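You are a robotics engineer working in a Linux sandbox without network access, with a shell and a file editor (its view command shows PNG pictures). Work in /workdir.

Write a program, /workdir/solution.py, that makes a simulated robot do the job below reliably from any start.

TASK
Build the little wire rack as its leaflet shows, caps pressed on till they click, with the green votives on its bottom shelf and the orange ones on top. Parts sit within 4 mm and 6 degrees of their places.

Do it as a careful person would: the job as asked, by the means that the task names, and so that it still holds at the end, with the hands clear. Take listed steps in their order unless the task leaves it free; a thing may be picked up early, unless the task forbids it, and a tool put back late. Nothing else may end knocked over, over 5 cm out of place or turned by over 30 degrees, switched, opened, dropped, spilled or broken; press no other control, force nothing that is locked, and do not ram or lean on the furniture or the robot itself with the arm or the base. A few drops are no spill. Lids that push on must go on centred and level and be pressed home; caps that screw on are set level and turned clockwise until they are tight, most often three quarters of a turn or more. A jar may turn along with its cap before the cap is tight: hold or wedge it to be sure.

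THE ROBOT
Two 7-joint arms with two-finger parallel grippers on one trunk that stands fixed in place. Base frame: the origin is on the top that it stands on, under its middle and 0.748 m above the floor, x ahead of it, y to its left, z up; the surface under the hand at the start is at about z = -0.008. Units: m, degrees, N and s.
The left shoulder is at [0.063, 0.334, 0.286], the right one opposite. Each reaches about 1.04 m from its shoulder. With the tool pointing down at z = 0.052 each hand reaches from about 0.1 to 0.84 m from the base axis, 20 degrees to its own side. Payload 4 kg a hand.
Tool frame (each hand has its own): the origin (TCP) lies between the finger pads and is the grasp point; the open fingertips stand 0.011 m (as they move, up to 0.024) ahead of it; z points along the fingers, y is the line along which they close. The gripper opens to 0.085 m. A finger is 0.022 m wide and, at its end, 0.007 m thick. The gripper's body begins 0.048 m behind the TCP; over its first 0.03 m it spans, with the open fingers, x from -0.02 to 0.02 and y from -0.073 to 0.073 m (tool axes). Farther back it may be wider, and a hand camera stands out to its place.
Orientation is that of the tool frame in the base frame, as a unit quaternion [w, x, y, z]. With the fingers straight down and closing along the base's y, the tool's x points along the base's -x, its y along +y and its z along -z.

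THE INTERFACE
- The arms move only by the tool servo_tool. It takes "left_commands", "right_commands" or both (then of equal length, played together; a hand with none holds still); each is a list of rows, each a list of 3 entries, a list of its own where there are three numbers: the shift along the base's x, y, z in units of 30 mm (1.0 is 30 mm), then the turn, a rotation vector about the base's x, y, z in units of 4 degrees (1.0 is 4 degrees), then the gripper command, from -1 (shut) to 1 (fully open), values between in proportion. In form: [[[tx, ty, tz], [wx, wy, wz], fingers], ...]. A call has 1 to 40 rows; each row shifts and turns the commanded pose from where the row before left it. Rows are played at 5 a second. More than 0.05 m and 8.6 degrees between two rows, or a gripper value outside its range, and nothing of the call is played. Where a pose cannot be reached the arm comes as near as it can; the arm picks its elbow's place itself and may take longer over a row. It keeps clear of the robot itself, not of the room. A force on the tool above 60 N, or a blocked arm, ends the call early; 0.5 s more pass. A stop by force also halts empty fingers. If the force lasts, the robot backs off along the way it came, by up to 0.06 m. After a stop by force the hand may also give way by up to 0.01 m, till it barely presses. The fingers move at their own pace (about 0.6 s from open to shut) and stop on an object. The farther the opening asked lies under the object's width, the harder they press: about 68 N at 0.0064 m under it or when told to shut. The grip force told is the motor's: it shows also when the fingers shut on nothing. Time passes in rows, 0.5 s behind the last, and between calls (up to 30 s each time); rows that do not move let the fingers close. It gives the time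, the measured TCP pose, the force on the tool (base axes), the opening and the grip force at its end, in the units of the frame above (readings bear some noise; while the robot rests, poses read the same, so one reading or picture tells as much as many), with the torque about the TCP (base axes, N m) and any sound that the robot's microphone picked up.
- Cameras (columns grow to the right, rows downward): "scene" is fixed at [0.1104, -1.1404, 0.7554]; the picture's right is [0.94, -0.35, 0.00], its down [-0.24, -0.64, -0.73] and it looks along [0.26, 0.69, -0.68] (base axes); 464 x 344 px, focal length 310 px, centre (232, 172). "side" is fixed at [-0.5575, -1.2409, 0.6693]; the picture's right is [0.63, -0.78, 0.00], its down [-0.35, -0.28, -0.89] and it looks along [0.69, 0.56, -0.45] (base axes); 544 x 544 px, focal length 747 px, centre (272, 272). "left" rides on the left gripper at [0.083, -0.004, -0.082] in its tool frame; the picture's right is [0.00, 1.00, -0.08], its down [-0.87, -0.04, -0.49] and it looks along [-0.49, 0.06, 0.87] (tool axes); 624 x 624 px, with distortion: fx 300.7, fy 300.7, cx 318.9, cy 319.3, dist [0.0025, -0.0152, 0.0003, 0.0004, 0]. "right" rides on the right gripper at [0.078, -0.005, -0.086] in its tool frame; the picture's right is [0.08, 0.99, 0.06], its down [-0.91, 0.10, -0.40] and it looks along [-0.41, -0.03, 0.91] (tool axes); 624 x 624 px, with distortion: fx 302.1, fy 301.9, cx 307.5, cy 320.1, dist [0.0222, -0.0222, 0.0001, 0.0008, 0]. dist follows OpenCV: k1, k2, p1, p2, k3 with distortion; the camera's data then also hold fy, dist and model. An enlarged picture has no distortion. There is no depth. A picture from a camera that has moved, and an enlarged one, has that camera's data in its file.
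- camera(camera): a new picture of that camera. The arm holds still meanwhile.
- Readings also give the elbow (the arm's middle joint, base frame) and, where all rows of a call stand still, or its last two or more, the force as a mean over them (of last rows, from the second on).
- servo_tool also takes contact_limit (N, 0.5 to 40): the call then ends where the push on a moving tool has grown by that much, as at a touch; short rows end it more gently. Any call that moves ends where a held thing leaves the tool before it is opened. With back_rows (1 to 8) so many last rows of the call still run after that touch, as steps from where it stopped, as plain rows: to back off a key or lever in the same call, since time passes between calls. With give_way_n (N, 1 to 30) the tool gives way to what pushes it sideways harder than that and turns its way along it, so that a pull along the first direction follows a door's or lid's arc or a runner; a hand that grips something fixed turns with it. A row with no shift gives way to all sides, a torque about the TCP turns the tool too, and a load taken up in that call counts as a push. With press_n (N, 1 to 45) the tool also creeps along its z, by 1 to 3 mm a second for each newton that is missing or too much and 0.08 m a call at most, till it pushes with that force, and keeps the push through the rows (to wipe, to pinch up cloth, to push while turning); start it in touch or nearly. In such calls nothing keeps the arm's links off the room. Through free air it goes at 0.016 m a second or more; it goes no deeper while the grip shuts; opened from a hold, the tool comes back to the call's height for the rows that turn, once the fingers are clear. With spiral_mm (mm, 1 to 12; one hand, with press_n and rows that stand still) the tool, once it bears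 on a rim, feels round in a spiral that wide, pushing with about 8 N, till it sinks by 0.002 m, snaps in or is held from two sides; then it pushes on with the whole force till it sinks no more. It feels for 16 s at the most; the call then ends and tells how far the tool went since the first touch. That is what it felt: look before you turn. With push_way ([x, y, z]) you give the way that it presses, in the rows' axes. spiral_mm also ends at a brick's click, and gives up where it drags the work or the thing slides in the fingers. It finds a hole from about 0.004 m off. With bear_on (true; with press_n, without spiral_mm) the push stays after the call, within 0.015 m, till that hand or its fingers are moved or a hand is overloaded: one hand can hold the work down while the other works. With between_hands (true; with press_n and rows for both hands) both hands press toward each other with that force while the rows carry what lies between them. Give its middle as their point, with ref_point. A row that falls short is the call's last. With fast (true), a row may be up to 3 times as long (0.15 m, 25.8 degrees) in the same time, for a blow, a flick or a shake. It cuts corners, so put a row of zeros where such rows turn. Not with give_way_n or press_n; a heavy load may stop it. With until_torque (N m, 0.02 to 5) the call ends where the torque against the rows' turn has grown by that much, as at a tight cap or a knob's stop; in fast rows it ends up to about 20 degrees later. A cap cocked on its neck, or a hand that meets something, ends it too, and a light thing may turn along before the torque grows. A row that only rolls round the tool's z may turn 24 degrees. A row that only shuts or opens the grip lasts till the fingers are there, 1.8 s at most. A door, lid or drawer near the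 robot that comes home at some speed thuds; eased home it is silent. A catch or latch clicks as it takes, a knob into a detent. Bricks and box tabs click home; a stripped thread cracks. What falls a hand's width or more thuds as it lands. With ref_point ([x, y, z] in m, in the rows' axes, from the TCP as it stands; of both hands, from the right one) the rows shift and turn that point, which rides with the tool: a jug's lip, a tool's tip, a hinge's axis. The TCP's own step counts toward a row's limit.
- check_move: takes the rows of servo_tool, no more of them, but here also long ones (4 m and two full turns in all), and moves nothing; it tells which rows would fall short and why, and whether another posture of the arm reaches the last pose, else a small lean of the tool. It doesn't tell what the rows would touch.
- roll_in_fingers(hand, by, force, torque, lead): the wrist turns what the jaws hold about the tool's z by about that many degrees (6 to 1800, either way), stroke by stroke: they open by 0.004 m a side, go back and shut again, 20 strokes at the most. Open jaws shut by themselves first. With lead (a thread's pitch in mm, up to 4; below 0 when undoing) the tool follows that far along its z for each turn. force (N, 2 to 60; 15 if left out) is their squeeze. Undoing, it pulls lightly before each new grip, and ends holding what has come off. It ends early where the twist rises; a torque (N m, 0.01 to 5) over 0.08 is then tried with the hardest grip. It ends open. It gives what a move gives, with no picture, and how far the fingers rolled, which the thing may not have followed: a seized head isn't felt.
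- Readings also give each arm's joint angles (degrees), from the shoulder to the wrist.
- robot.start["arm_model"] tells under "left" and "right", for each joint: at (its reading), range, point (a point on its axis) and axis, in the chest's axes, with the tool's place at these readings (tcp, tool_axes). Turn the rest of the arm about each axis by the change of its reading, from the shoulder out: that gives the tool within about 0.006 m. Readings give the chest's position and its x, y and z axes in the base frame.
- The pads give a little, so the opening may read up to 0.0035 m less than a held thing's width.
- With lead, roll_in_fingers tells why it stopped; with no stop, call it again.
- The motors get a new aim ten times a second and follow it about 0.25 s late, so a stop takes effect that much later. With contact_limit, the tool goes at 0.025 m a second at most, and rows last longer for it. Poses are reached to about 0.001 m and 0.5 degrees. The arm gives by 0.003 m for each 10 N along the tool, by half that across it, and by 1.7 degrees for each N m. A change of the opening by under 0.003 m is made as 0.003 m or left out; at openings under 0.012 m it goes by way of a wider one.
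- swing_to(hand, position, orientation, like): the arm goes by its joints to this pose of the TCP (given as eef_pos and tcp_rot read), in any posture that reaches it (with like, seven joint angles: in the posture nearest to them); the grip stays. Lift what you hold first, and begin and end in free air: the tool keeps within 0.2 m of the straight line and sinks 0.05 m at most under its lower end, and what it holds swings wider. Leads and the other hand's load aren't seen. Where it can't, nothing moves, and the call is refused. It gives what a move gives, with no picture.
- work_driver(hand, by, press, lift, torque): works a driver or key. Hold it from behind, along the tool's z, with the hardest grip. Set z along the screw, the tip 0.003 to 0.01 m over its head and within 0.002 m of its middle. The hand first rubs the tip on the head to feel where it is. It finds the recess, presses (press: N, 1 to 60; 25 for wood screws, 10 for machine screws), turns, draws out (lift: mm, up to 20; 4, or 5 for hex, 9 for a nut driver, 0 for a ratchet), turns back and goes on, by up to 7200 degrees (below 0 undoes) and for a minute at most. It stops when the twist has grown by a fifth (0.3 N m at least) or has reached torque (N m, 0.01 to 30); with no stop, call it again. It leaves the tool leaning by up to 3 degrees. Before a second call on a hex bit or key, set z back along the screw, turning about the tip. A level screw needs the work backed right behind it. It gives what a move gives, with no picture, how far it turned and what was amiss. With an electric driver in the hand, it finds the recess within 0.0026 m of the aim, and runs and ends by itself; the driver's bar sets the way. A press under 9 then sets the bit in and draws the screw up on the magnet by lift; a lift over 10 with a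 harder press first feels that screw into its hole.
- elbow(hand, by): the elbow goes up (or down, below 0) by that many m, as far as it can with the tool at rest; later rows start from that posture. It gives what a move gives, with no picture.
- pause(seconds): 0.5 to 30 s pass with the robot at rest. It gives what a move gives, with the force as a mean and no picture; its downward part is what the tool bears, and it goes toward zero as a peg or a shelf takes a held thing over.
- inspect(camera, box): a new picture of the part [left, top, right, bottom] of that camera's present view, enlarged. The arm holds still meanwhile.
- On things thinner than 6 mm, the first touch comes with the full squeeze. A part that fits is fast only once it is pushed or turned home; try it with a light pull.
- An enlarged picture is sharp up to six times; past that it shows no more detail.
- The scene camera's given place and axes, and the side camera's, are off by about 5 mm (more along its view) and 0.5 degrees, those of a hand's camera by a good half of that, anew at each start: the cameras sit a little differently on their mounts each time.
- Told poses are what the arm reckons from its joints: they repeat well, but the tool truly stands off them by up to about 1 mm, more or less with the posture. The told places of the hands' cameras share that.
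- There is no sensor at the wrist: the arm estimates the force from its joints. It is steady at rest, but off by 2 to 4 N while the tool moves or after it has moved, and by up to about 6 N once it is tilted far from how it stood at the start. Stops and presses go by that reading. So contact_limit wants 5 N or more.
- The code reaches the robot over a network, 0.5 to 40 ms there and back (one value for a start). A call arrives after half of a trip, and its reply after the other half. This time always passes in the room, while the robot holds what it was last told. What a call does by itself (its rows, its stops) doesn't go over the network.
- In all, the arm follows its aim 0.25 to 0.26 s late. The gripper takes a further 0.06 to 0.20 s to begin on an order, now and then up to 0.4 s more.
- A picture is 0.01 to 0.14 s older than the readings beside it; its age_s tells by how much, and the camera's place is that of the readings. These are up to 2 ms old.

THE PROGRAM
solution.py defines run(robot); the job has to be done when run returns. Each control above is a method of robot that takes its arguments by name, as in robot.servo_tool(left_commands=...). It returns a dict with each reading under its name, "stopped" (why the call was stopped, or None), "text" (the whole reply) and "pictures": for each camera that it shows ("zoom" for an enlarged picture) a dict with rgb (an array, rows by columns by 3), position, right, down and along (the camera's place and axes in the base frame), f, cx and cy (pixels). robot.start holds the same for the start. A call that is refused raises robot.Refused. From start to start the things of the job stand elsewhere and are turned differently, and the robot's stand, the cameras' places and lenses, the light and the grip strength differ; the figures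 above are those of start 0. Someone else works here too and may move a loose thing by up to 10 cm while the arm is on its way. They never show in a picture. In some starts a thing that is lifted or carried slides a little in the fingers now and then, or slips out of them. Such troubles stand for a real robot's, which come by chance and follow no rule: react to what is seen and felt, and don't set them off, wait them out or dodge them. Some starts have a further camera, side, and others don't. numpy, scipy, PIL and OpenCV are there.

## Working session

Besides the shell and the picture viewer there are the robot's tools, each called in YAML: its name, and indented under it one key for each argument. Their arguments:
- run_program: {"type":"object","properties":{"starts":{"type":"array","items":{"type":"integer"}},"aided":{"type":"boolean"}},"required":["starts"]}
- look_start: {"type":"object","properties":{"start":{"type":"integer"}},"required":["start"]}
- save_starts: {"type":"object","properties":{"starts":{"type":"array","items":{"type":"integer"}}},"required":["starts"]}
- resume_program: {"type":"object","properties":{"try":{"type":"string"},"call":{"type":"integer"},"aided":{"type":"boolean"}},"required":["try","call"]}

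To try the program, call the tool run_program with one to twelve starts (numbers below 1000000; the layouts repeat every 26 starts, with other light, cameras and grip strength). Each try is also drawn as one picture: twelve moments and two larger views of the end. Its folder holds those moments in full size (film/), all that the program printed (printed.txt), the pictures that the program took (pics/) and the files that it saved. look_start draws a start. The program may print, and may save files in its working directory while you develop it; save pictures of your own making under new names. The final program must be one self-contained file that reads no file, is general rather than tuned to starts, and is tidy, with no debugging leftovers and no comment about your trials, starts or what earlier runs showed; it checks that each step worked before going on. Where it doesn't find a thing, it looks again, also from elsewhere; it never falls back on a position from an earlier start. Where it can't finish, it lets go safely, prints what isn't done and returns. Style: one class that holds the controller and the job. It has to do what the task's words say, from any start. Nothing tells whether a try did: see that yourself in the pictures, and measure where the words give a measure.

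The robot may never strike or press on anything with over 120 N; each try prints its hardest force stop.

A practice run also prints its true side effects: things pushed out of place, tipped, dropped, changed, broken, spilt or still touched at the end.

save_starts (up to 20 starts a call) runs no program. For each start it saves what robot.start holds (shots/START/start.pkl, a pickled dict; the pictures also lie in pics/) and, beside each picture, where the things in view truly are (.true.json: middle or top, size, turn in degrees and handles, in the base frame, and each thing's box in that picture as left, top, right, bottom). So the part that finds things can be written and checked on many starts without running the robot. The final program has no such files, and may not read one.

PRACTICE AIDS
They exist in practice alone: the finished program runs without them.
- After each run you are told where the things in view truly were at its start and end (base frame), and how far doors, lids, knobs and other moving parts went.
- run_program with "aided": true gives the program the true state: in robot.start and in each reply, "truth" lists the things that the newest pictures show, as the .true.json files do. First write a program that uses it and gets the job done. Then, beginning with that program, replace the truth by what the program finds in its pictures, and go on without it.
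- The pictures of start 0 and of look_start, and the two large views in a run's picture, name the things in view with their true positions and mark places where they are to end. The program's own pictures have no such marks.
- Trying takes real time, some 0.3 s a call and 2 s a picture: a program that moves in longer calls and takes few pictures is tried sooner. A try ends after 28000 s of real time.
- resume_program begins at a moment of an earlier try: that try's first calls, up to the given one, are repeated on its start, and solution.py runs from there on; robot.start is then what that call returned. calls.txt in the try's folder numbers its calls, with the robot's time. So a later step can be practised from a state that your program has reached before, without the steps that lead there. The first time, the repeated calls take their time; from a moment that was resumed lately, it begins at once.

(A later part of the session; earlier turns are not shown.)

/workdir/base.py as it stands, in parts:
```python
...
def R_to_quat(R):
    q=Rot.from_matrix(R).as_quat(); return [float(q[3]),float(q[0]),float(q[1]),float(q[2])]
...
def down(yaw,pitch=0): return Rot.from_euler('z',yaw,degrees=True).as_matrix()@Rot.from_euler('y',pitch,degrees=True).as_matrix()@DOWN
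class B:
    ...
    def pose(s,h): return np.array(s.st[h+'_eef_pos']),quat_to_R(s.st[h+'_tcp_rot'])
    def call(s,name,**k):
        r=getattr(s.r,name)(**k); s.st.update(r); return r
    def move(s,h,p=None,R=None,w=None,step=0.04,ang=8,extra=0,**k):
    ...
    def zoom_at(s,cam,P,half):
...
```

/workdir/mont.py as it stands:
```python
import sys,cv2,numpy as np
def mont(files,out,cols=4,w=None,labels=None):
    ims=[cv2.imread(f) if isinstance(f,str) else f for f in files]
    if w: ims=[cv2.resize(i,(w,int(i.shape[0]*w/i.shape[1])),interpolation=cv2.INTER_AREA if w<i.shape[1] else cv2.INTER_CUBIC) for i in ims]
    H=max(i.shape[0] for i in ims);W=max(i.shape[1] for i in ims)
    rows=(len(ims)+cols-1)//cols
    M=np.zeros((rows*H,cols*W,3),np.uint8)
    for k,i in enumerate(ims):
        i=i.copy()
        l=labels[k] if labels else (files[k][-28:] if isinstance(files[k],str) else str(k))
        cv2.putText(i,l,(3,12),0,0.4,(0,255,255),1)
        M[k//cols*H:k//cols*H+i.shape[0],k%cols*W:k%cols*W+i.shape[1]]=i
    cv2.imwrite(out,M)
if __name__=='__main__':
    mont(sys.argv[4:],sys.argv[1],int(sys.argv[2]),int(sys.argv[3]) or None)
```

```bash
cd /workdir; cat > e2.py <<'E'
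def run(robot):
    b=B(robot)
    def sw(h,p,R,like=None):
        t=time.time()
        k={} if like is None else dict(like=like)
        try:
            r=b.call('swing_to',hand=h,position=list(map(float,p)),orientation=R_to_quat(R),**k)
            print('swing',h,p,round(time.time()-t,1),r['clock'],r[h+'_eef_pos'],r[h+'_joint angles'],r['stopped'])
            b.call('pause',seconds=1.0)
            print('  after',b.st[h+'_eef_pos'])
        except robot.Refused as e: print('refused',e)
    z0=-0.008
    # gripper seen from the left camera
    sw('right',[0.40,-0.2,0.25],down(180))
    R=Rot.from_euler('x',-60,degrees=True).as_matrix()@down(-90)
    sw('left',[0.40,0.05,0.33],R)
    for yaw in (180,90):
        sw('right',[0.40,-0.2,0.25],down(yaw))
        for w in ((0.085,0.05,0.03,0.016,0.0) if yaw==90 else (0.03,)):
            r=b.move('right',w=w,extra=5); print(w,r['right_gripper_width'],r['right_finger_force'],r['clock'])
            b.zoom_at('left',np.array([0.4,-0.2,0.31]),0.13)
    b.move('right',w=0.085,extra=5)
    sw('left',[0.40,0.2,0.35],down(180))
    # footed shelf
    sw('right',[0.325,-0.40,0.15],down(180))
    a=np.radians(-85);u=np.array([np.cos(a),np.sin(a),0]);v=np.array([-np.sin(a),np.cos(a),0])
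    c=np.array([0.325,-0.4,0.015])
    b.zoom_at('right',[c+i*0.1085*u+j*0.0585*v for i in (1,-1) for j in (1,-1)],0.04)
    b.zoom_at('right',c,0.14)
    sw('right',[0.275,-0.14,0.15],down(180))
    a=np.radians(-95);u=np.array([np.cos(a),np.sin(a),0]);v=np.array([-np.sin(a),np.cos(a),0])
    c=np.array([0.275,-0.14,0.007])
    b.zoom_at('right',[c+i*0.09*u+j*0.0585*v for i in (1,-1) for j in (1,-1)],0.04)
    b.zoom_at('right',c,0.14)
    b.zoom_at('right',np.array([0.401,-0.202,0.03]),0.05)
    sw('right',[0.42,-0.45,0.24],down(180))
    b.zoom_at('right',np.array([[0.475,-0.385,0.08],[0.48,-0.525,0.08]]),0.08)
    sw('right',[0.42,-0.69,0.24],down(180))
    sw('right',[0.42,-0.69,0.14],down(180))
    b.zoom_at('right',np.array([[0.52,-0.695,0.02]]),0.09)
    b.zoom_at('right',np.array([[0.34,-0.72,0.0]]),0.04)
E
cat base.py e2.py > solution.py
```

```text
(no output)
```

run_program:
  starts: [0]

```text
start 0: the program ran to its end; ended at 75 s after 62 calls; force stops 0; side effects: none; picture: runs/004_start0/film.png
truly, at the start (base frame, m): footed wire shelf middle [0.325, -0.4, 0.01], turned -85.0 degrees; long post middle [0.447, -0.518, 0.069], turned 174.0 degrees; long post middle [0.493, -0.422, 0.069], turned -81.0 degrees; long post middle [0.454, -0.39, 0.069], turned 118.0 degrees; long post middle [0.516, -0.52, 0.069], turned -43.0 degrees; small wire shelf middle [0.275, -0.14, 0.0], turned -95.0 degrees; short post middle [0.492, -0.5, 0.055], turned 35.0 degrees; short post middle [0.495, -0.382, 0.055], turned 157.0 degrees; short post middle [0.462, -0.347, 0.055], turned 19.0 degrees; short post middle [0.458, -0.559, 0.055], turned -69.0 degrees; small wire shelf middle [0.121, -0.68, 0.0], turned -176.0 degrees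; guard rail middle [0.542, -0.696, 0.019], turned 90.0 degrees; guard rail middle [0.501, -0.695, 0.019], turned 90.0 degrees; green votive middle [0.492, -0.092, 0.018], turned -81.0 degrees; green votive middle [0.481, -0.231, 0.018], turned -120.0 degrees; orange votive middle [0.401, -0.202, 0.018], turned -160.0 degrees
truly, at the end (base frame, m): footed wire shelf middle [0.325, -0.4, 0.01], turned -85.0 degrees; long post middle [0.447, -0.518, 0.069], turned 174.0 degrees; long post middle [0.493, -0.422, 0.069], turned -81.0 degrees; long post middle [0.454, -0.39, 0.069], turned 118.0 degrees; long post middle [0.516, -0.52, 0.069], turned -43.0 degrees; small wire shelf middle [0.275, -0.14, 0.0], turned -95.0 degrees; short post middle [0.492, -0.5, 0.055], turned 35.0 degrees; short post middle [0.495, -0.382, 0.055], turned 157.0 degrees; short post middle [0.462, -0.347, 0.055], turned 19.0 degrees; short post middle [0.458, -0.559, 0.055], turned -69.0 degrees; small wire shelf middle [0.121, -0.68, 0.0], turned -176.0 degrees; guard rail middle [0.542, -0.696, 0.019], turned 90.0 degrees; guard rail middle [0.501, -0.695, 0.019], turned 90.0 degrees; green votive middle [0.492, -0.092, 0.018], turned -81.0 degrees; green votive middle [0.481, -0.231, 0.018], turned -120.0 degrees; orange votive middle [0.401, -0.202, 0.018], turned -160.0 degrees
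swing right [0.4, -0.2, 0.25] 3.6 6.3 [0.4001, -0.2003, 0.2502] [-8.7, 14.6, -36.5, 104.0, 9.6, 64.6, -31.0] None
  after [0.4, -0.2001, 0.25]
swing left [0.4, 0.05, 0.33] 5.6 18.5 [0.4002, 0.0502, 0.33] [1.4, 14.6, -0.4, 117.1, -67.6, 69.4, -53.1] None
  after [0.4001, 0.0501, 0.33]
swing right [0.4, -0.2, 0.25] 0.4 20.8 [0.4, -0.2001, 0.25] [-10.2, 15.0, -38.5, 103.9, 10.3, 64.7, -31.8] None
  after [0.4, -0.2001, 0.25]
0.03 0.0296 0.0 24.4
swing right [0.4, -0.2, 0.25] 2.5 28.9 [0.3998, -0.2, 0.2499] [38.1, 11.2, 20.9, 105.7, -4.5, 63.8, -105.6] None
  after [0.3999, -0.2, 0.2499]
0.085 0.0847 0.1 32.6
0.05 0.05 0.1 34.8
0.03 0.03 0.1 37.0
0.016 0.016 0.2 39.1
0.0 0.0 52.5 41.3
swing left [0.4, 0.2, 0.35] 2.4 47.9 [0.3997, 0.2001, 0.3504] [37.3, 7.0, 19.1, 91.3, -2.3, 82.2, -18.0] None
  after [0.3997, 0.2001, 0.3503]
swing right [0.325, -0.4, 0.15] 3.3 55.1 [0.3249, -0.3999, 0.1496] [-58.1, 16.8, -51.8, 128.8, 19.7, 42.6, -7.4] None
  after [0.3251, -0.4, 0.1497]
swing right [0.275, -0.14, 0.15] 1.9 60.5 [0.2746, -0.14, 0.1501] [0.7, 17.7, -49.2, 126.9, 19.6, 43.1, -63.1] None
  after [0.2748, -0.1402, 0.1502]
swing right [0.42, -0.45, 0.24] 2.3 66.5 [0.4195, -0.4499, 0.2404] [-51.8, 18.8, -43.5, 102.7, 14.5, 64.0, 3.2] None
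  after [0.4197, -0.4498, 0.2404]
swing right [0.42, -0.69, 0.24] 1.2 70.4 [0.4201, -0.6903, 0.2401] [-64.9, 34.5, -34.6, 77.5, 19.5, 73.9, 29.8] None
  after [0.4202, -0.6899, 0.2402]
swing right [0.42, -0.69, 0.14] 0.9 73.4 [0.4204, -0.6894, 0.1395] [-63.4, 40.3, -30.9, 87.0, 22.8, 59.0, 26.7] None
  after [0.4203, -0.6897, 0.1401]
refused -3 is not a number from 0 to 624
```

```bash
cd /workdir; ls runs/004_start0/pics/*zoom.png | tr '\n' ' '; Z=(runs/004_start0/pics/*zoom.png); python3 mont.py v/a.png 3 0 ${Z[@]:0:6};  python3 mont.py v/b.png 3 0 ${Z[6]} ${Z[10]} ${Z[11]} ${Z[15]} ${Z[16]} ${Z[17]} ${Z[18]} ${Z[19]} ${Z[8]}
```

```text
runs/004_start0/pics/012_zoom.png runs/004_start0/pics/018_zoom.png runs/004_start0/pics/021_zoom.png runs/004_start0/pics/025_zoom.png runs/004_start0/pics/028_zoom.png runs/004_start0/pics/031_zoom.png runs/004_start0/pics/041_zoom.png runs/004_start0/pics/042_zoom.png runs/004_start0/pics/043_zoom.png runs/004_start0/pics/044_zoom.png runs/004_start0/pics/046_zoom.png runs/004_start0/pics/051_zoom.png runs/004_start0/pics/052_zoom.png runs/004_start0/pics/053_zoom.png runs/004_start0/pics/054_zoom.png runs/004_start0/pics/056_zoom.png runs/004_start0/pics/058_zoom.png runs/004_start0/pics/063_zoom.png runs/004_start0/pics/064_zoom.png runs/004_start0/pics/072_zoom.png 
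```

View /workdir/v/a.png

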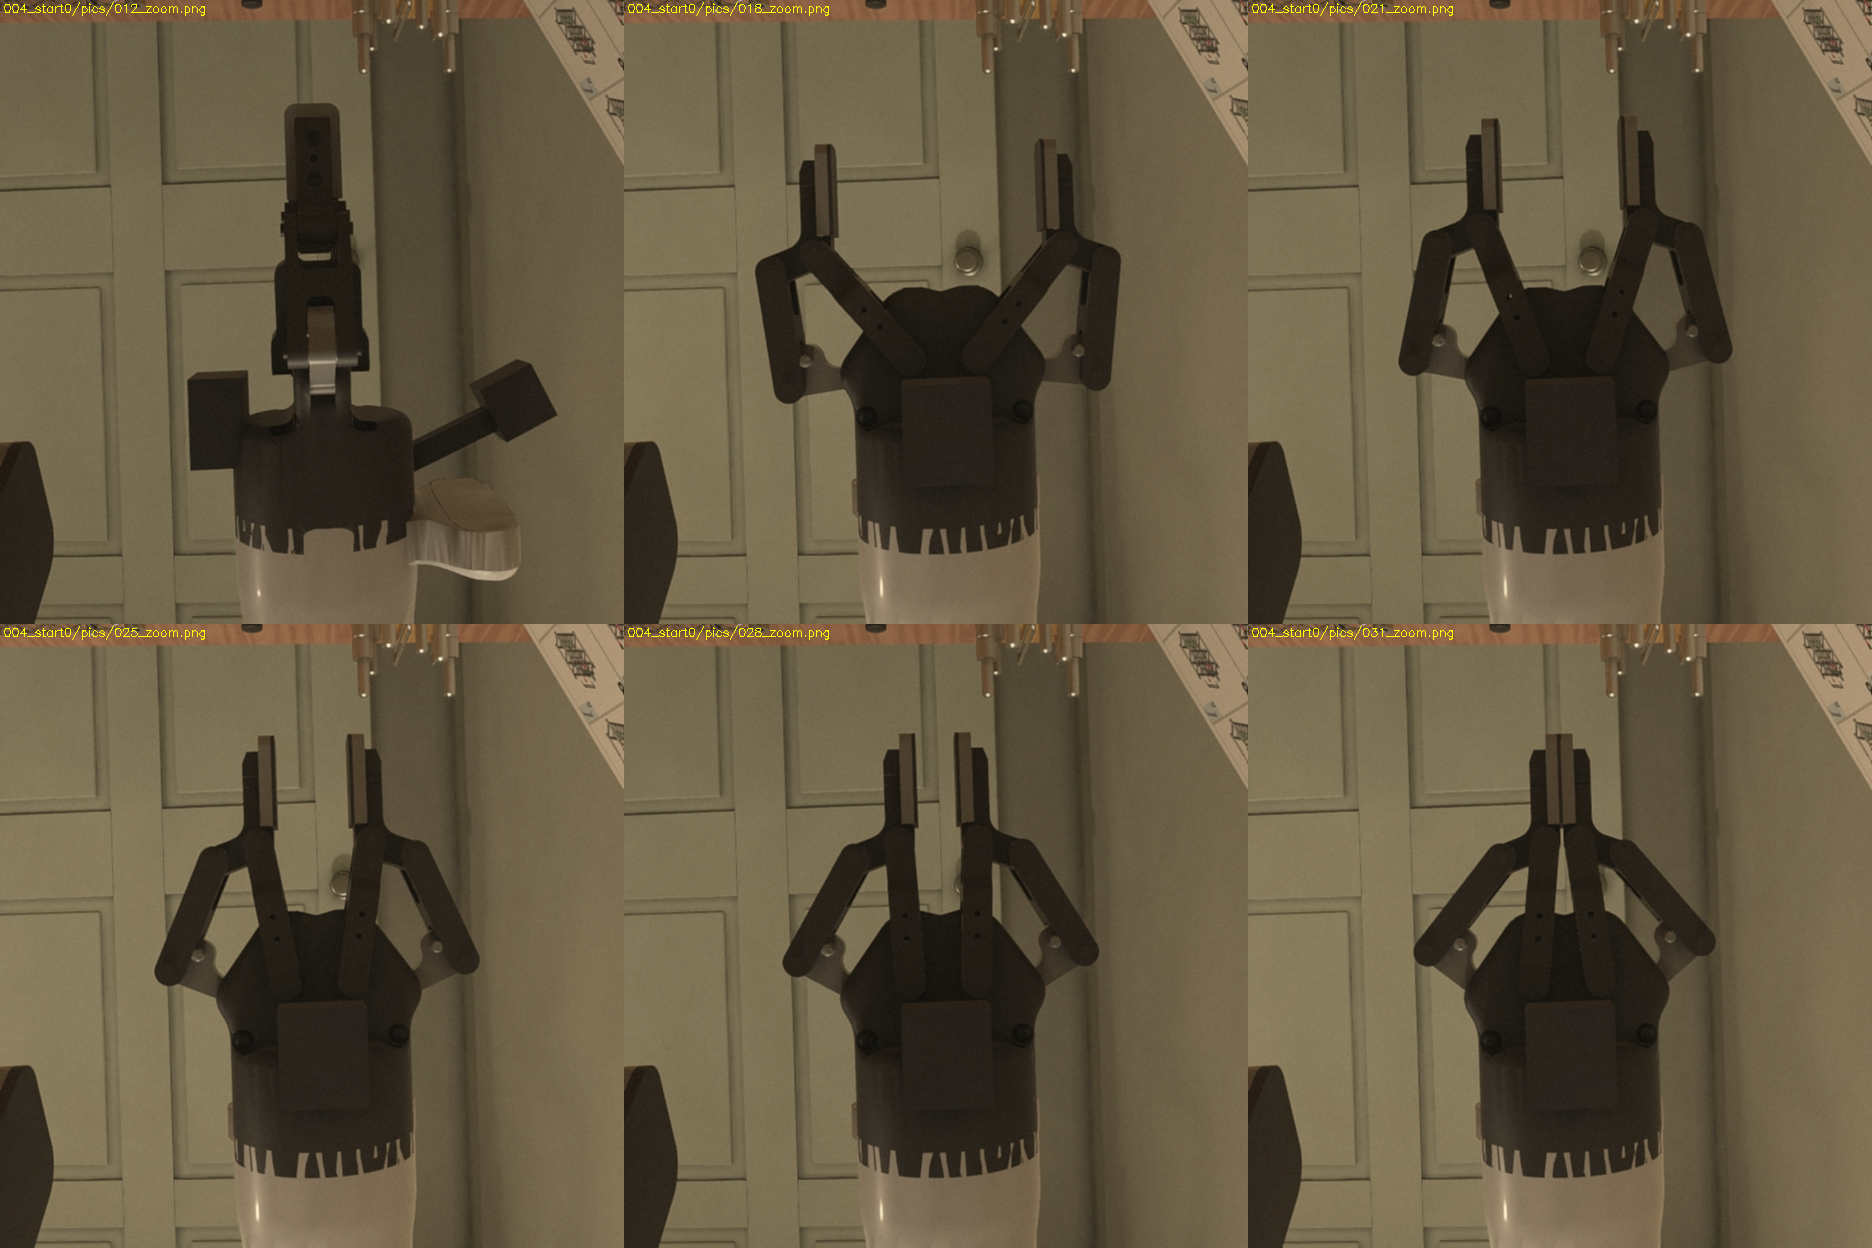

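View /workdir/v/b.png

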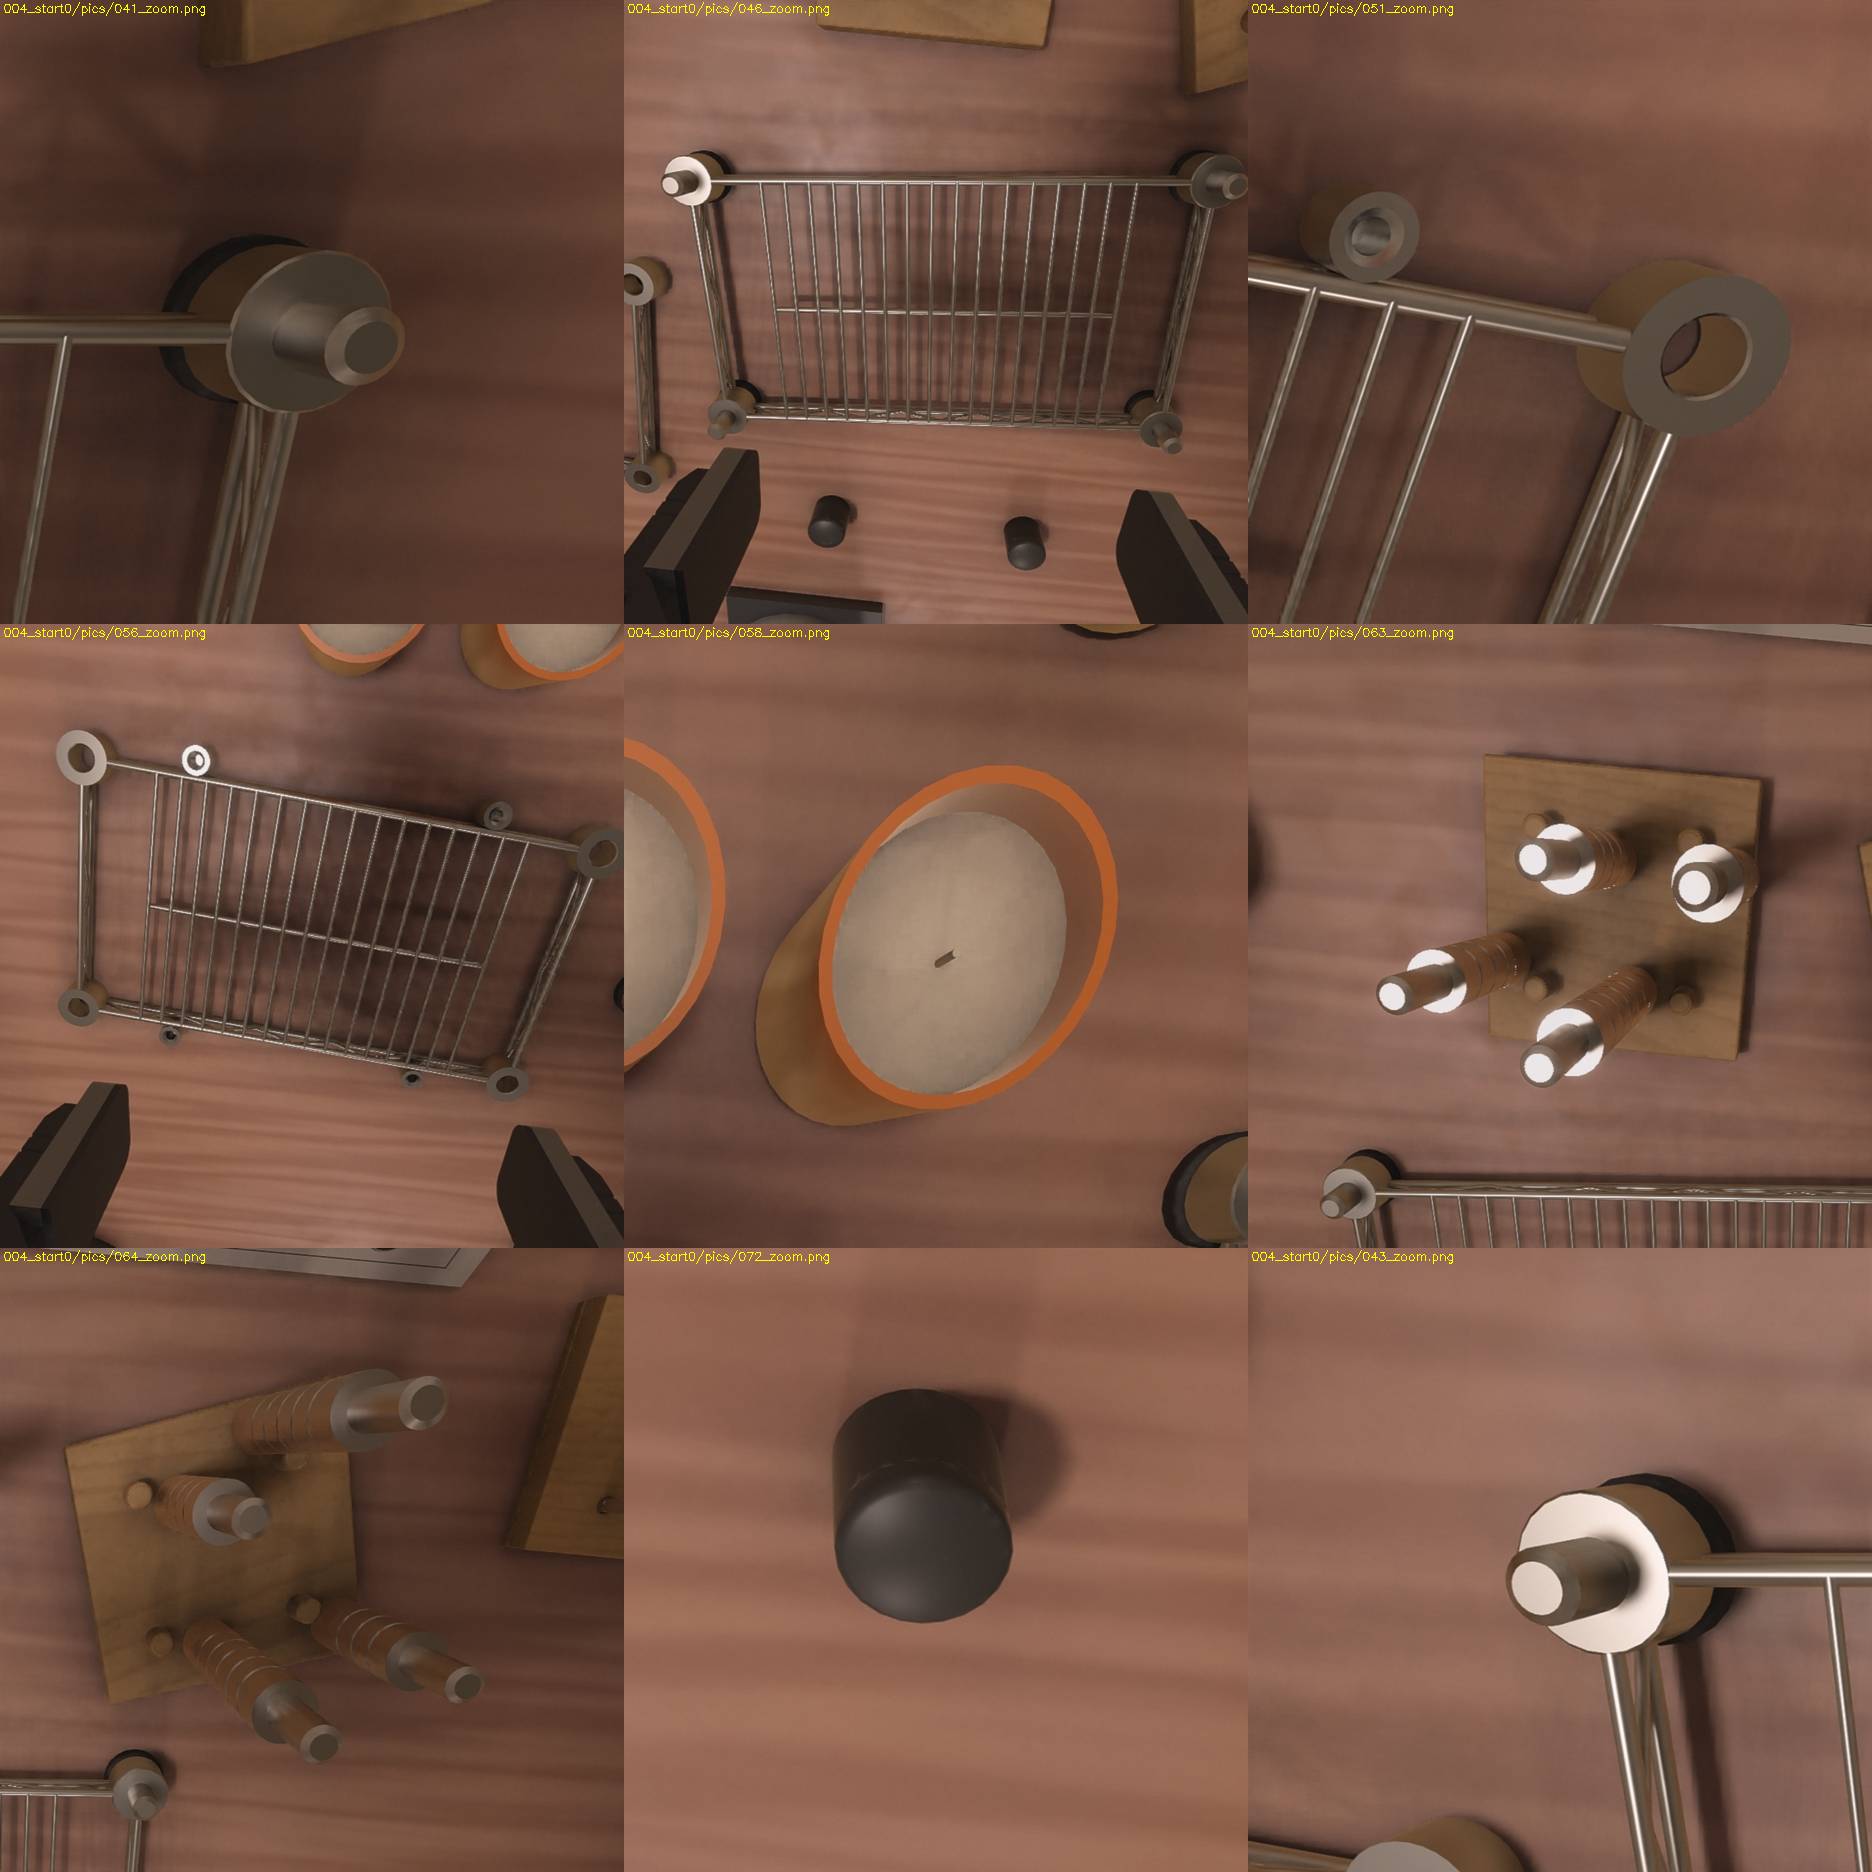

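```bash
mkdir -p /workdir/src; cd /workdir; cat > e3.py <<'E'
def like(h,p,R):
    sg=1 if h=='right' else -1
    W=np.array(p)-0.3095*R[:,2]-np.array([0.06,-0.33*sg,0.2857])
    a=np.arctan2(W[1],W[0]);r=np.hypot(*W[:2]);D=np.linalg.norm(W)
    e=np.arccos(np.clip((D*D-0.4208**2-0.3143**2)/(2*0.4208*0.3143),-1,1))
    s=np.arctan2(r,W[2])-np.arctan2(0.3143*np.sin(e),0.4208+0.3143*np.cos(e))
    M=(Rot.from_euler('ZY',[a,s+e]).as_matrix()).T@R@np.diag([-1,-1,1.])
    w=Rot.from_matrix(M).as_euler('ZYZ')
    return [float(x) for x in np.degrees([sg*a,s,0,e,-sg*w[0],w[1],-sg*w[2]])]
def run(robot):
    b=B(robot); out=[]
    def sw(h,p,R):
        t=time.time()
        try:
            L=like(h,p,R)
            r=b.call('swing_to',hand=h,position=list(map(float,p)),orientation=R_to_quat(R),like=L)
            print('swing',h,np.round(p,3),round(time.time()-t,1),r['clock'],r[h+'_eef_pos'],np.round(L),r[h+'_joint angles'],r['stopped'])
            b.call('pause',seconds=1.5)
        except robot.Refused as e: print('refused',e)
    def shots(tag,P,half):
        for i,r in enumerate(b.zoom_at('right',np.array(P),half)):
            out.append(dict(tag=tag,i=i,pic=r['pictures']['zoom'],tcp=b.pose('right'),q=b.st['right_joint angles']))
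    def corners(c,yaw,a,bb):
        y=np.radians(yaw);u=np.array([np.cos(y),np.sin(y),0]);v=np.array([-np.sin(y),np.cos(y),0])
        return [np.array(c)+i*a*u+j*bb*v for i in (1,-1) for j in (1,-1)]
    sw('left',[0.40,0.3,0.35],down(180))
    sw('right',[0.33,-0.40,0.25],down(180))
    for p,R in [([0.33,-0.4,0.17],down(180)),([0.33,-0.4,0.17],down(60)),([0.33,-0.4,0.17],down(300)),([0.33,-0.4,0.30],down(180)),([0.33,-0.52,0.15],down(90,-30)),([0.33,-0.28,0.15],down(270,-30))]:
        sw('right',p,R); shots('foot',corners([0.325,-0.4,0.015],-85,0.1075,0.0575),0.03)
    for p,R in [([0.275,-0.14,0.17],down(180)),([0.275,-0.14,0.17],down(300)),([0.275,-0.26,0.15],down(90,-30))]:
        sw('right',p,R); shots('shelf',corners([0.275,-0.14,0.005],-95,0.09,0.06),0.04)
    for p,R in [([0.401,-0.202,0.15],down(180)),([0.401,-0.202,0.15],down(330)),([0.401,-0.08,0.13],down(270,-40))]:
        sw('right',p,R); shots('votive',[[0.401,-0.202,0.02]],0.05)
    sw('right',[0.4,-0.3,0.26],down(180))
    for p,R in [([0.454,-0.39,0.2],down(270)),([0.454,-0.39,0.2],down(60)),([0.34,-0.39,0.17],down(20,-35))]:
        sw('right',p,R); shots('post',[[0.454,-0.39,0.115],[0.462,-0.347,0.09]],0.03); shots('postall',[[0.458,-0.37,0.07]],0.08)
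    sw('right',[0.4,-0.6,0.26],down(90))
    for p,R in [([0.52,-0.695,0.15],down(90)),([0.52,-0.695,0.15],down(150)),([0.42,-0.695,0.12],down(0,-35))]:
        sw('right',p,R); shots('rail',[[0.501,-0.695-0.06,0.03],[0.501,-0.695+0.06,0.03]],0.03);shots('railall',[[0.52,-0.695,0.02]],0.1)
    for p,R in [([0.33,-0.70,0.1],down(90)),([0.33,-0.70,0.1],down(180)),([0.33,-0.8,0.08],down(90,-40))]:
        sw('right',p,R); shots('cap',[[0.335,-0.705,0.0]],0.035)
    # servo behaviour
    sw('right',[0.33,-0.6,0.25],down(150))
    print(b.st['right_eef_pos'])
    for k in range(4):
        r=b.call('servo_tool',right_commands=[[[0,1 if k%2 else -1,0],[0,0,0],1]]*4); print(r['clock'],r['right_eef_pos'],r['right_joint angles'],r['right_ft_force'])
        for j in range(3):
            r=b.call('servo_tool',right_commands=[[[0,0,0],[0,0,0],1]]); print('   ',r['clock'],r['right_eef_pos'],r['right_ft_force'])
    for k in range(2):
        r=b.call('servo_tool',right_commands=[[[0,0,0],[0,0,5.6 if k else -5.6],1]]*4); print(r['clock'],r['right_eef_pos'],r['right_joint angles'],r['right_ft_force'])
    r=b.call('inspect',camera='right',box=[0,0,624,624]);print(r['text'],{k:(v.shape if k=='rgb' else v) for k,v in r['pictures']['zoom'].items()})
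    r=b.call('inspect',camera='right',box=[0,0,624,312]);print(r['text'],{k:(v.shape if k=='rgb' else v) for k,v in r['pictures']['zoom'].items()})
    pickle.dump(out,open('data.pkl','wb'))
E
cat base.py e3.py > solution.py
```

```text
(no output)
```

run_program:
  starts: [0]

```text
start 0: the program ran to its end; ended at 212 s after 158 calls; force stops 0; side effects: none; picture: runs/005_start0/film.png
truly, at the start (base frame, m): footed wire shelf middle [0.325, -0.4, 0.01], turned -85.0 degrees; long post middle [0.447, -0.518, 0.069], turned 174.0 degrees; long post middle [0.493, -0.422, 0.069], turned -81.0 degrees; long post middle [0.454, -0.39, 0.069], turned 118.0 degrees; long post middle [0.516, -0.52, 0.069], turned -43.0 degrees; small wire shelf middle [0.275, -0.14, 0.0], turned -95.0 degrees; short post middle [0.492, -0.5, 0.055], turned 35.0 degrees; short post middle [0.495, -0.382, 0.055], turned 157.0 degrees; short post middle [0.462, -0.347, 0.055], turned 19.0 degrees; short post middle [0.458, -0.559, 0.055], turned -69.0 degrees; small wire shelf middle [0.121, -0.68, 0.0], turned -176.0 degrees; guard rail middle [0.542, -0.696, 0.019], turned 90.0 degrees; guard rail middle [0.501, -0.695, 0.019], turned 90.0 degrees; green votive middle [0.492, -0.092, 0.018], turned -81.0 degrees; green votive middle [0.481, -0.231, 0.018], turned -120.0 degrees; orange votive middle [0.401, -0.202, 0.018], turned -160.0 degrees
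truly, at the end (base frame, m): footed wire shelf middle [0.325, -0.4, 0.01], turned -85.0 degrees; long post middle [0.447, -0.518, 0.069], turned 174.0 degrees; long post middle [0.493, -0.422, 0.069], turned -81.0 degrees; long post middle [0.454, -0.39, 0.069], turned 118.0 degrees; long post middle [0.516, -0.52, 0.069], turned -43.0 degrees; small wire shelf middle [0.275, -0.14, 0.0], turned -95.0 degrees; short post middle [0.492, -0.5, 0.055], turned 35.0 degrees; short post middle [0.495, -0.382, 0.055], turned 157.0 degrees; short post middle [0.462, -0.347, 0.055], turned 19.0 degrees; short post middle [0.458, -0.559, 0.055], turned -69.0 degrees; small wire shelf middle [0.121, -0.68, 0.0], turned -176.0 degrees; guard rail middle [0.542, -0.696, 0.019], turned 90.0 degrees; guard rail middle [0.501, -0.695, 0.019], turned 90.0 degrees; green votive middle [0.492, -0.092, 0.018], turned -81.0 degrees; green votive middle [0.481, -0.231, 0.018], turned -120.0 degrees; orange votive middle [0.401, -0.202, 0.018], turned -160.0 degrees
13. -65.  34. -61.] [-62.2, 33.8, 2.0, 112.7, -66.1, 35.6, -60.1] None
swing right [ 0.33 -0.7   0.1 ] 2.1 170.2 [0.3303, -0.6997, 0.1] [-54.  34.   0. 101.  -0.  45. -36.] [-52.7, 34.3, 1.9, 101.1, -1.3, 44.7, -34.8] None
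swing right [ 0.33 -0.7   0.1 ] 2.7 177.5 [0.3303, -0.6997, 0.0997] [-54.  34.   0. 101.   0.  45.  54.] [-54.8, 34.4, -1.3, 101.1, 1.2, 44.5, 53.0] None
swing right [ 0.33 -0.8   0.08] 2.5 184.3 [0.3295, -0.8002, 0.0801] [-68.  78.   0.  22. -16. 117. -24.] [-67.6, 78.3, 3.1, 21.6, -18.2, 117.5, -23.7] None
swing right [ 0.33 -0.6   0.25] 2.2 190.8 [0.3303, -0.5999, 0.25] [-45.  13.   0. 102.   0.  64.  15.] [-45.7, 13.6, -0.7, 101.9, 0.2, 64.6, 15.1] None
[0.3304, -0.6, 0.2499]
194.9 [0.3301, -0.7194, 0.2509] [-53.6, 25.0, 2.6, 84.7, -1.1, 70.3, 26.6] [0.6, 1.3, 1.7]
    196.4 [0.33, -0.7204, 0.2497] [0.9, 2.3, 1.7]
    197.1 [0.33, -0.7203, 0.2497] [1.0, 2.3, 1.6]
    197.9 [0.33, -0.7203, 0.2498] [1.0, 2.4, 1.6]
199.4 [0.3301, -0.5997, 0.2497] [-44.6, 13.5, 0.6, 102.1, -0.1, 64.4, 15.4] [1.0, -2.2, 1.8]
    200.1 [0.3298, -0.6002, 0.2496] [0.6, -1.7, 2.6]
    200.8 [0.3298, -0.6002, 0.2496] [0.6, -1.8, 2.5]
    201.6 [0.3298, -0.6002, 0.2497] [0.6, -1.7, 2.5]
202.9 [0.3298, -0.7212, 0.2498] [-53.1, 25.4, 3.8, 84.5, -1.8, 70.5, 27.3] [0.1, -0.7, 1.5]
    203.6 [0.3298, -0.7203, 0.2498] [-0.4, -0.2, 2.3]
    204.4 [0.3298, -0.7203, 0.2499] [-0.4, -0.1, 2.3]
    205.1 [0.3298, -0.7203, 0.2498] [-0.4, -0.2, 2.2]
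206.4 [0.3301, -0.5992, 0.2497] [-43.6, 13.4, 1.8, 102.3, -0.3, 64.3, 15.6] [0.1, 0.0, 1.5]
    207.2 [0.3302, -0.6002, 0.2497] [0.0, -0.4, 1.7]
    207.9 [0.3302, -0.6002, 0.2497] [0.0, -0.4, 1.7]
    208.6 [0.3302, -0.6002, 0.2497] [0.0, -0.4, 1.8]
210.4 [0.3305, -0.6, 0.2503] [5.4, 23.1, 70.0, 103.4, -23.1, 69.9, -48.6] [0.1, -1.3, 1.9]
212.2 [0.3292, -0.6002, 0.2501] [-43.7, 13.4, 1.9, 102.1, -0.4, 64.5, 16.0] [2.0, -0.2, 1.9]
0.89 times; it has an f, cx and cy of its own {'position': array([ 0.4   , -0.6341,  0.3354]), 'right': array([-0.4261, -0.9023, -0.0652]), 'down': array([-0.8382,  0.3666,  0.4039]), 'along': array([-0.3405,  0.2268, -0.9125]), 'f': 269.8, 'cx': 306.7, 'cy': 323.9, 'age_s': 0.029, 'rgb': (624, 624, 3)}
0.89 times; it has an f, cx and cy of its own {'position': array([ 0.4   , -0.6342,  0.3354]), 'right': array([-0.4267, -0.902 , -0.0654]), 'down': array([-0.838 ,  0.3671,  0.4038]), 'along': array([-0.3402,  0.2271, -0.9125]), 'f': 269.8, 'cx': 306.7, 'cy': 323.9, 'age_s': 0.035, 'rgb': (624, 624, 3)}
```

```bash
cd /workdir; cat > src/a_head.py <<'E'
"""Build the little wire rack and stock it with its votives."""
import itertools
from types import SimpleNamespace as Record

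import cv2
import numpy as np
from scipy import ndimage
from scipy.optimize import least_squares
from scipy.spatial.transform import Rotation

MM = 0.001
DEG = np.pi / 180
X, Y, Z = np.eye(3)


# ---------------------------------------------------------------- geometry

def unit(v):
    v = np.asarray(v, float)
    return v / np.maximum(np.linalg.norm(v, axis=-1, keepdims=True), 1e-12)


def wrap(angle, period=2 * np.pi):
    return (angle + period / 2) % period - period / 2


def rot(vector):
    return cv2.Rodrigues(np.asarray(vector, float))[0]


def rotvec(matrix):
    return Rotation.from_matrix(matrix).as_rotvec()


def frame(position=(0, 0, 0), axes=np.eye(3)):
    pose = np.eye(4)
    pose[:3, :3], pose[:3, 3] = axes, position
    return pose


def upright(position, yaw=0.0):
    return frame(position, rot(yaw * Z))


def inverse(pose):
    return frame(-pose[:3, :3].T @ pose[:3, 3], pose[:3, :3].T)


def apply(pose, points):
    return np.asarray(points, float) @ pose[:3, :3].T + pose[:3, 3]


def shifted(pose, by):
    return frame(pose[:3, 3] + by, pose[:3, :3])


def yaw_of(pose):
    return np.arctan2(pose[1, 0], pose[0, 0])


def tilt_of(pose):
    return np.arccos(np.clip(pose[2, 2], -1, 1))


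def bearing(angle):
    return np.array([np.cos(angle), np.sin(angle), 0.0])


def apart(a, b):
    """Level distance between two points."""
    return np.linalg.norm((np.asarray(a) - b)[..., :2], axis=-1)
E
cat > vis0.py <<'E'
exec(open('/workdir/src/a_head.py').read())
import pickle
from mont import mont
np.set_printoptions(precision=2,suppress=True,linewidth=170)
def mkview(pic):
    U,_,V=np.linalg.svd(np.array([pic['right'],pic['down'],pic['along']]).T)
    img=cv2.GaussianBlur(np.log(pic['rgb'].astype(np.float32)+16),(0,0),0.8)
    return Record(rgb=pic['rgb'],img=img,pose=frame(pic['position'],U@V),f=pic['f'],c=np.array([pic['cx'],pic['cy']])-0.5)
def project(v,P):
    d=(np.asarray(P)-v.pose[:3,3])@v.pose[:3,:3]
    return d[...,:2]/d[...,2:]*v.f+v.c
def ray(v,uv):
    return unit(np.r_[(uv-v.c)/v.f,1]@v.pose[:3,:3].T)
def ortho(v,c,half,res,ax=(X,-Y)):
    g=np.arange(-half,half,res)
    P=np.asarray(c)+g[None,:,None]*ax[0]+g[:,None,None]*ax[1]
    uv=project(v,P).astype(np.float32)
    return cv2.remap(v.rgb,uv[...,0],uv[...,1],cv2.INTER_LINEAR)
def outline(rings,rods,T,v,step=7):
    eye=apply(inverse(T),v.pose[:3,3]);P=[];D=[]
    for c,r in rings:
        a=(np.arange(36)+.37)*2*np.pi/36
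        P.append(np.array(c)+r*np.c_[np.cos(a),np.sin(a),0*a]);D.append(np.c_[-np.sin(a),np.cos(a),0*a])
    for a,b,r in rods:
        a,b=np.array(a,float),np.array(b,float);u=unit(b-a);e=eye-a;e-=u*(e@u);L=np.linalg.norm(e);e/=L
        t=np.linspace(.06,.94,12)[:,None]
        for sg in (1,-1):
            P.append(a+t*(b-a)+r*(e*r/L+sg*np.cross(u,e)*np.sqrt(1-(r/L)**2)));D.append(np.tile(u,(12,1)))
    P=np.vstack(P);D=np.vstack(D);ok=np.ones(len(P),bool)
    W=unit(eye-P)
    for a,b,r in rods:
        a,b=np.array(a,float),np.array(b,float);L=np.linalg.norm(b-a);u=(b-a)/L
        p=P-a;pz=p@u;wz=W@u;pr=p-pz[:,None]*u;wr=W-wz[:,None]*u
        A=(wr*wr).sum(1)+1e-12;B=(pr*wr).sum(1);C=(pr*pr).sum(1)-(r-.1*MM)**2
        disc=B*B-A*C;sq=np.sqrt(np.maximum(disc,0));wz=np.where(abs(wz)<1e-9,1e-9,wz)
        t0=np.maximum.reduce([(-B-sq)/A,np.minimum(-pz/wz,(L-pz)/wz),0*A+.2*MM]);t1=np.minimum((-B+sq)/A,np.maximum(-pz/wz,(L-pz)/wz))
        ok&=~((disc>0)&(t1>t0))
    P=apply(T,P);uv=project(v,P);t=unit(project(v,P+1e-4*D@T[:3,:3].T)-uv)
    return uv,np.c_[-t[:,1],t[:,0]],ok&(uv>3).all(1)&(uv<620).all(1)
def edges(v,uv,n,rng):
    o=np.arange(-np.ceil(2.5*rng)-1.5,np.ceil(2.5*rng)+2,0.5);t=np.c_[n[:,1],-n[:,0]]
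    pr=0
    for k in (-2,0,2):
        q=(uv[:,None]+o[None,:,None]*n[:,None]+k*t[:,None]).astype(np.float32)
        pr=pr+cv2.remap(v.img,q[...,0],q[...,1],cv2.INTER_LINEAR,borderMode=cv2.BORDER_REPLICATE)/3
    g=np.linalg.norm(pr[:,2:]-pr[:,:-2],axis=2);o=o[1:-1]
    pk=(g[:,1:-1]>=g[:,2:])&(g[:,1:-1]>g[:,:-2]);s=g[:,1:-1]**2/(g[:,1:-1]**2+.04**2)
    sc=pk*s*np.exp(-.5*(o[1:-1]/rng)**2);i=sc.argmax(1);r=np.arange(len(i))
    a,b,c=g[r,i],g[r,i+1],g[r,i+2]
    d=o[i+1]+.5*np.clip(.5*(a-c)/(a-2*b+c-1e-9),-1,1)
    return uv+d[:,None]*n,s[r,i]*(sc[r,i]>0.01)
def gfit(model,x0,sig,ranges=(8,5,3,2,1.5,1.5)):
    """model(x) -> list of (rings,rods,T,view)"""
    x=np.array(x0,float);sig=np.array(sig,float)
    for rng in ranges:
        M=model(x);O=[outline(*m) for m in M];E=[edges(m[3],o[0],o[1],rng) for m,o in zip(M,O)]
        n=np.vstack([o[1] for o in O]);tg=np.vstack([e[0] for e in E]);w=np.concatenate([e[1]*o[2] for e,o in zip(E,O)])
        res=lambda x:((np.vstack([outline(*m)[0] for m in model(x)])-tg)*n).sum(1)
        r0=res(x);J=np.array([(res(x+np.eye(len(x))[k]*sig[k]*1e-2)-r0)/1e-2 for k in range(len(x))]).T
        d=np.zeros(len(x))
        for it in range(8):
            r=r0+J@d;W=w/(1+(r/(rng/3))**2)
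            d=-np.linalg.solve(J.T@(J*W[:,None])+np.eye(len(x)),J.T@(W*r0)+(x-x0)/sig)
        x=x+d*sig
    print('support',(w*(abs(r)<1)).sum()/sum(o[2].sum() for o in O))
    return x
def draw(M,out='v/a.png',cols=4,w=460):
    ims=[]
    for m in M:
        im=np.clip(m[3].rgb[...,::-1]*1.5,0,255).astype(np.uint8).copy();uv,n,ok=outline(*m)
        for p in uv[ok]: cv2.circle(im,tuple(np.round(p*16).astype(int)),24,(0,255,0),-1,cv2.LINE_AA,4)
        ims.append(im)
    mont(ims,out,cols,w)
def search(m,R=40):
    v=m[3];uv,n,ok=outline(*m);uv,n=uv[ok],n[ok]
    im=cv2.GaussianBlur(v.img,(0,0),1.5);gx=cv2.Sobel(im,-1,1,0)/8;gy=cv2.Sobel(im,-1,0,1)/8
    a=(gx*gx-gy*gy).sum(2);b=2*(gx*gy).sum(2);e=(gx*gx+gy*gy).sum(2)+.02**2
    F=np.pad(np.dstack([a/e,b/e]),((R,R),(R,R),(0,0)));S=0
    for (u,w),nn in zip(np.round(uv).astype(int),n):
        S=S+F[w:w+2*R+1,u:u+2*R+1]@np.array([nn[0]**2-nn[1]**2,2*nn[0]*nn[1]],np.float32)
    j,i=np.unravel_index(S.argmax(),S.shape)
    return np.array([i-R,j-R],float),S.max()/len(uv)
def shiftview(v,d):
    w=Record(**vars(v));w.c=v.c+d;return w
E
cat > m1.py <<'E'
from vis0 import *
D=pickle.load(open('runs/005_start0/data.pkl','rb'))
print([(d['tag'],d['i']) for d in D])
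F=[d for d in D if d['tag']=='foot']
def stud(p):
    rt,ch,rs,hs,rc,hc,rf=np.array(p)*MM
    return [((0,0,0),rt),((0,0,-ch),rs),((0,0,-hs),rc),((0,0,-.036),rf)],[((0,0,-hs),(0,0,-ch),rs),((0,0,-hs-hc),(0,0,-hs),rc),((0,0,-.036),(0,0,-hs-hc),rf)]
T0=upright([0.325,-0.4,0.028],-85*DEG)
C=[apply(T0,[i*.1075,j*.0575,0]) for i in (1,-1) for j in (1,-1)]
M=[]
for d in F:
    v=mkview(d['pic']);k=np.argmin([np.linalg.norm(project(v,c)-312) for c in C]);d['k']=k
    m=(*stud([3.2,1.5,4.5,16,10.5,14,11.5]),frame(C[k]),v)
    s,q=search(m,60);print(k,s,round(q,2));M.append((*m[:3],shiftview(v,s)))
draw(M[::3])
E
python3 m1.py
```

```text
[('foot', 0), ('foot', 1), ('foot', 2), ('foot', 3), ('foot', 0), ('foot', 1), ('foot', 2), ('foot', 3), ('foot', 0), ('foot', 1), ('foot', 2), ('foot', 3), ('foot', 0), ('foot', 1), ('foot', 2), ('foot', 3), ('foot', 0), ('foot', 1), ('foot', 2), ('foot', 3), ('foot', 0), ('foot', 1), ('foot', 2), ('foot', 3), ('shelf', 0), ('shelf', 1), ('shelf', 2), ('shelf', 3), ('shelf', 0), ('shelf', 1), ('shelf', 2), ('shelf', 3), ('shelf', 0), ('shelf', 1), ('shelf', 2), ('shelf', 3), ('votive', 0), ('votive', 0), ('votive', 0), ('post', 0), ('post', 1), ('postall', 0), ('post', 0), ('post', 1), ('postall', 0), ('post', 0), ('post', 1), ('postall', 0), ('rail', 0), ('rail', 1), ('railall', 0), ('rail', 0), ('rail', 1), ('railall', 0), ('rail', 0), ('rail', 1), ('railall', 0), ('cap', 0), ('cap', 0), ('cap', 0)]
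0 [16. 24.] 0.55
1 [11. 17.] 0.46
2 [18. 12.] 0.67
3 [11. 10.] 0.5
0 [18. 24.] 0.38
1 [18. 35.] 0.41
2 [ 7. 28.] 0.52
3 [ 3. 32.] 0.62
0 [17. 21.] 0.4
1 [24. 19.] 0.48
2 [24. 29.] 0.58
3 [35. 28.] 0.63
0 [17. 26.] 0.56
1 [10. 25.] 0.44
2 [15. 13.] 0.71
3 [ 7. 14.] 0.62
0 [27. 22.] 0.53
1 [21. 28.] 0.48
2 [10. 26.] 0.49
3 [ 7. 27.] 0.44
0 [21. 17.] 0.46
1 [24. 13.] 0.43
2 [35. 21.] 0.47
3 [38. 14.] 0.5
```

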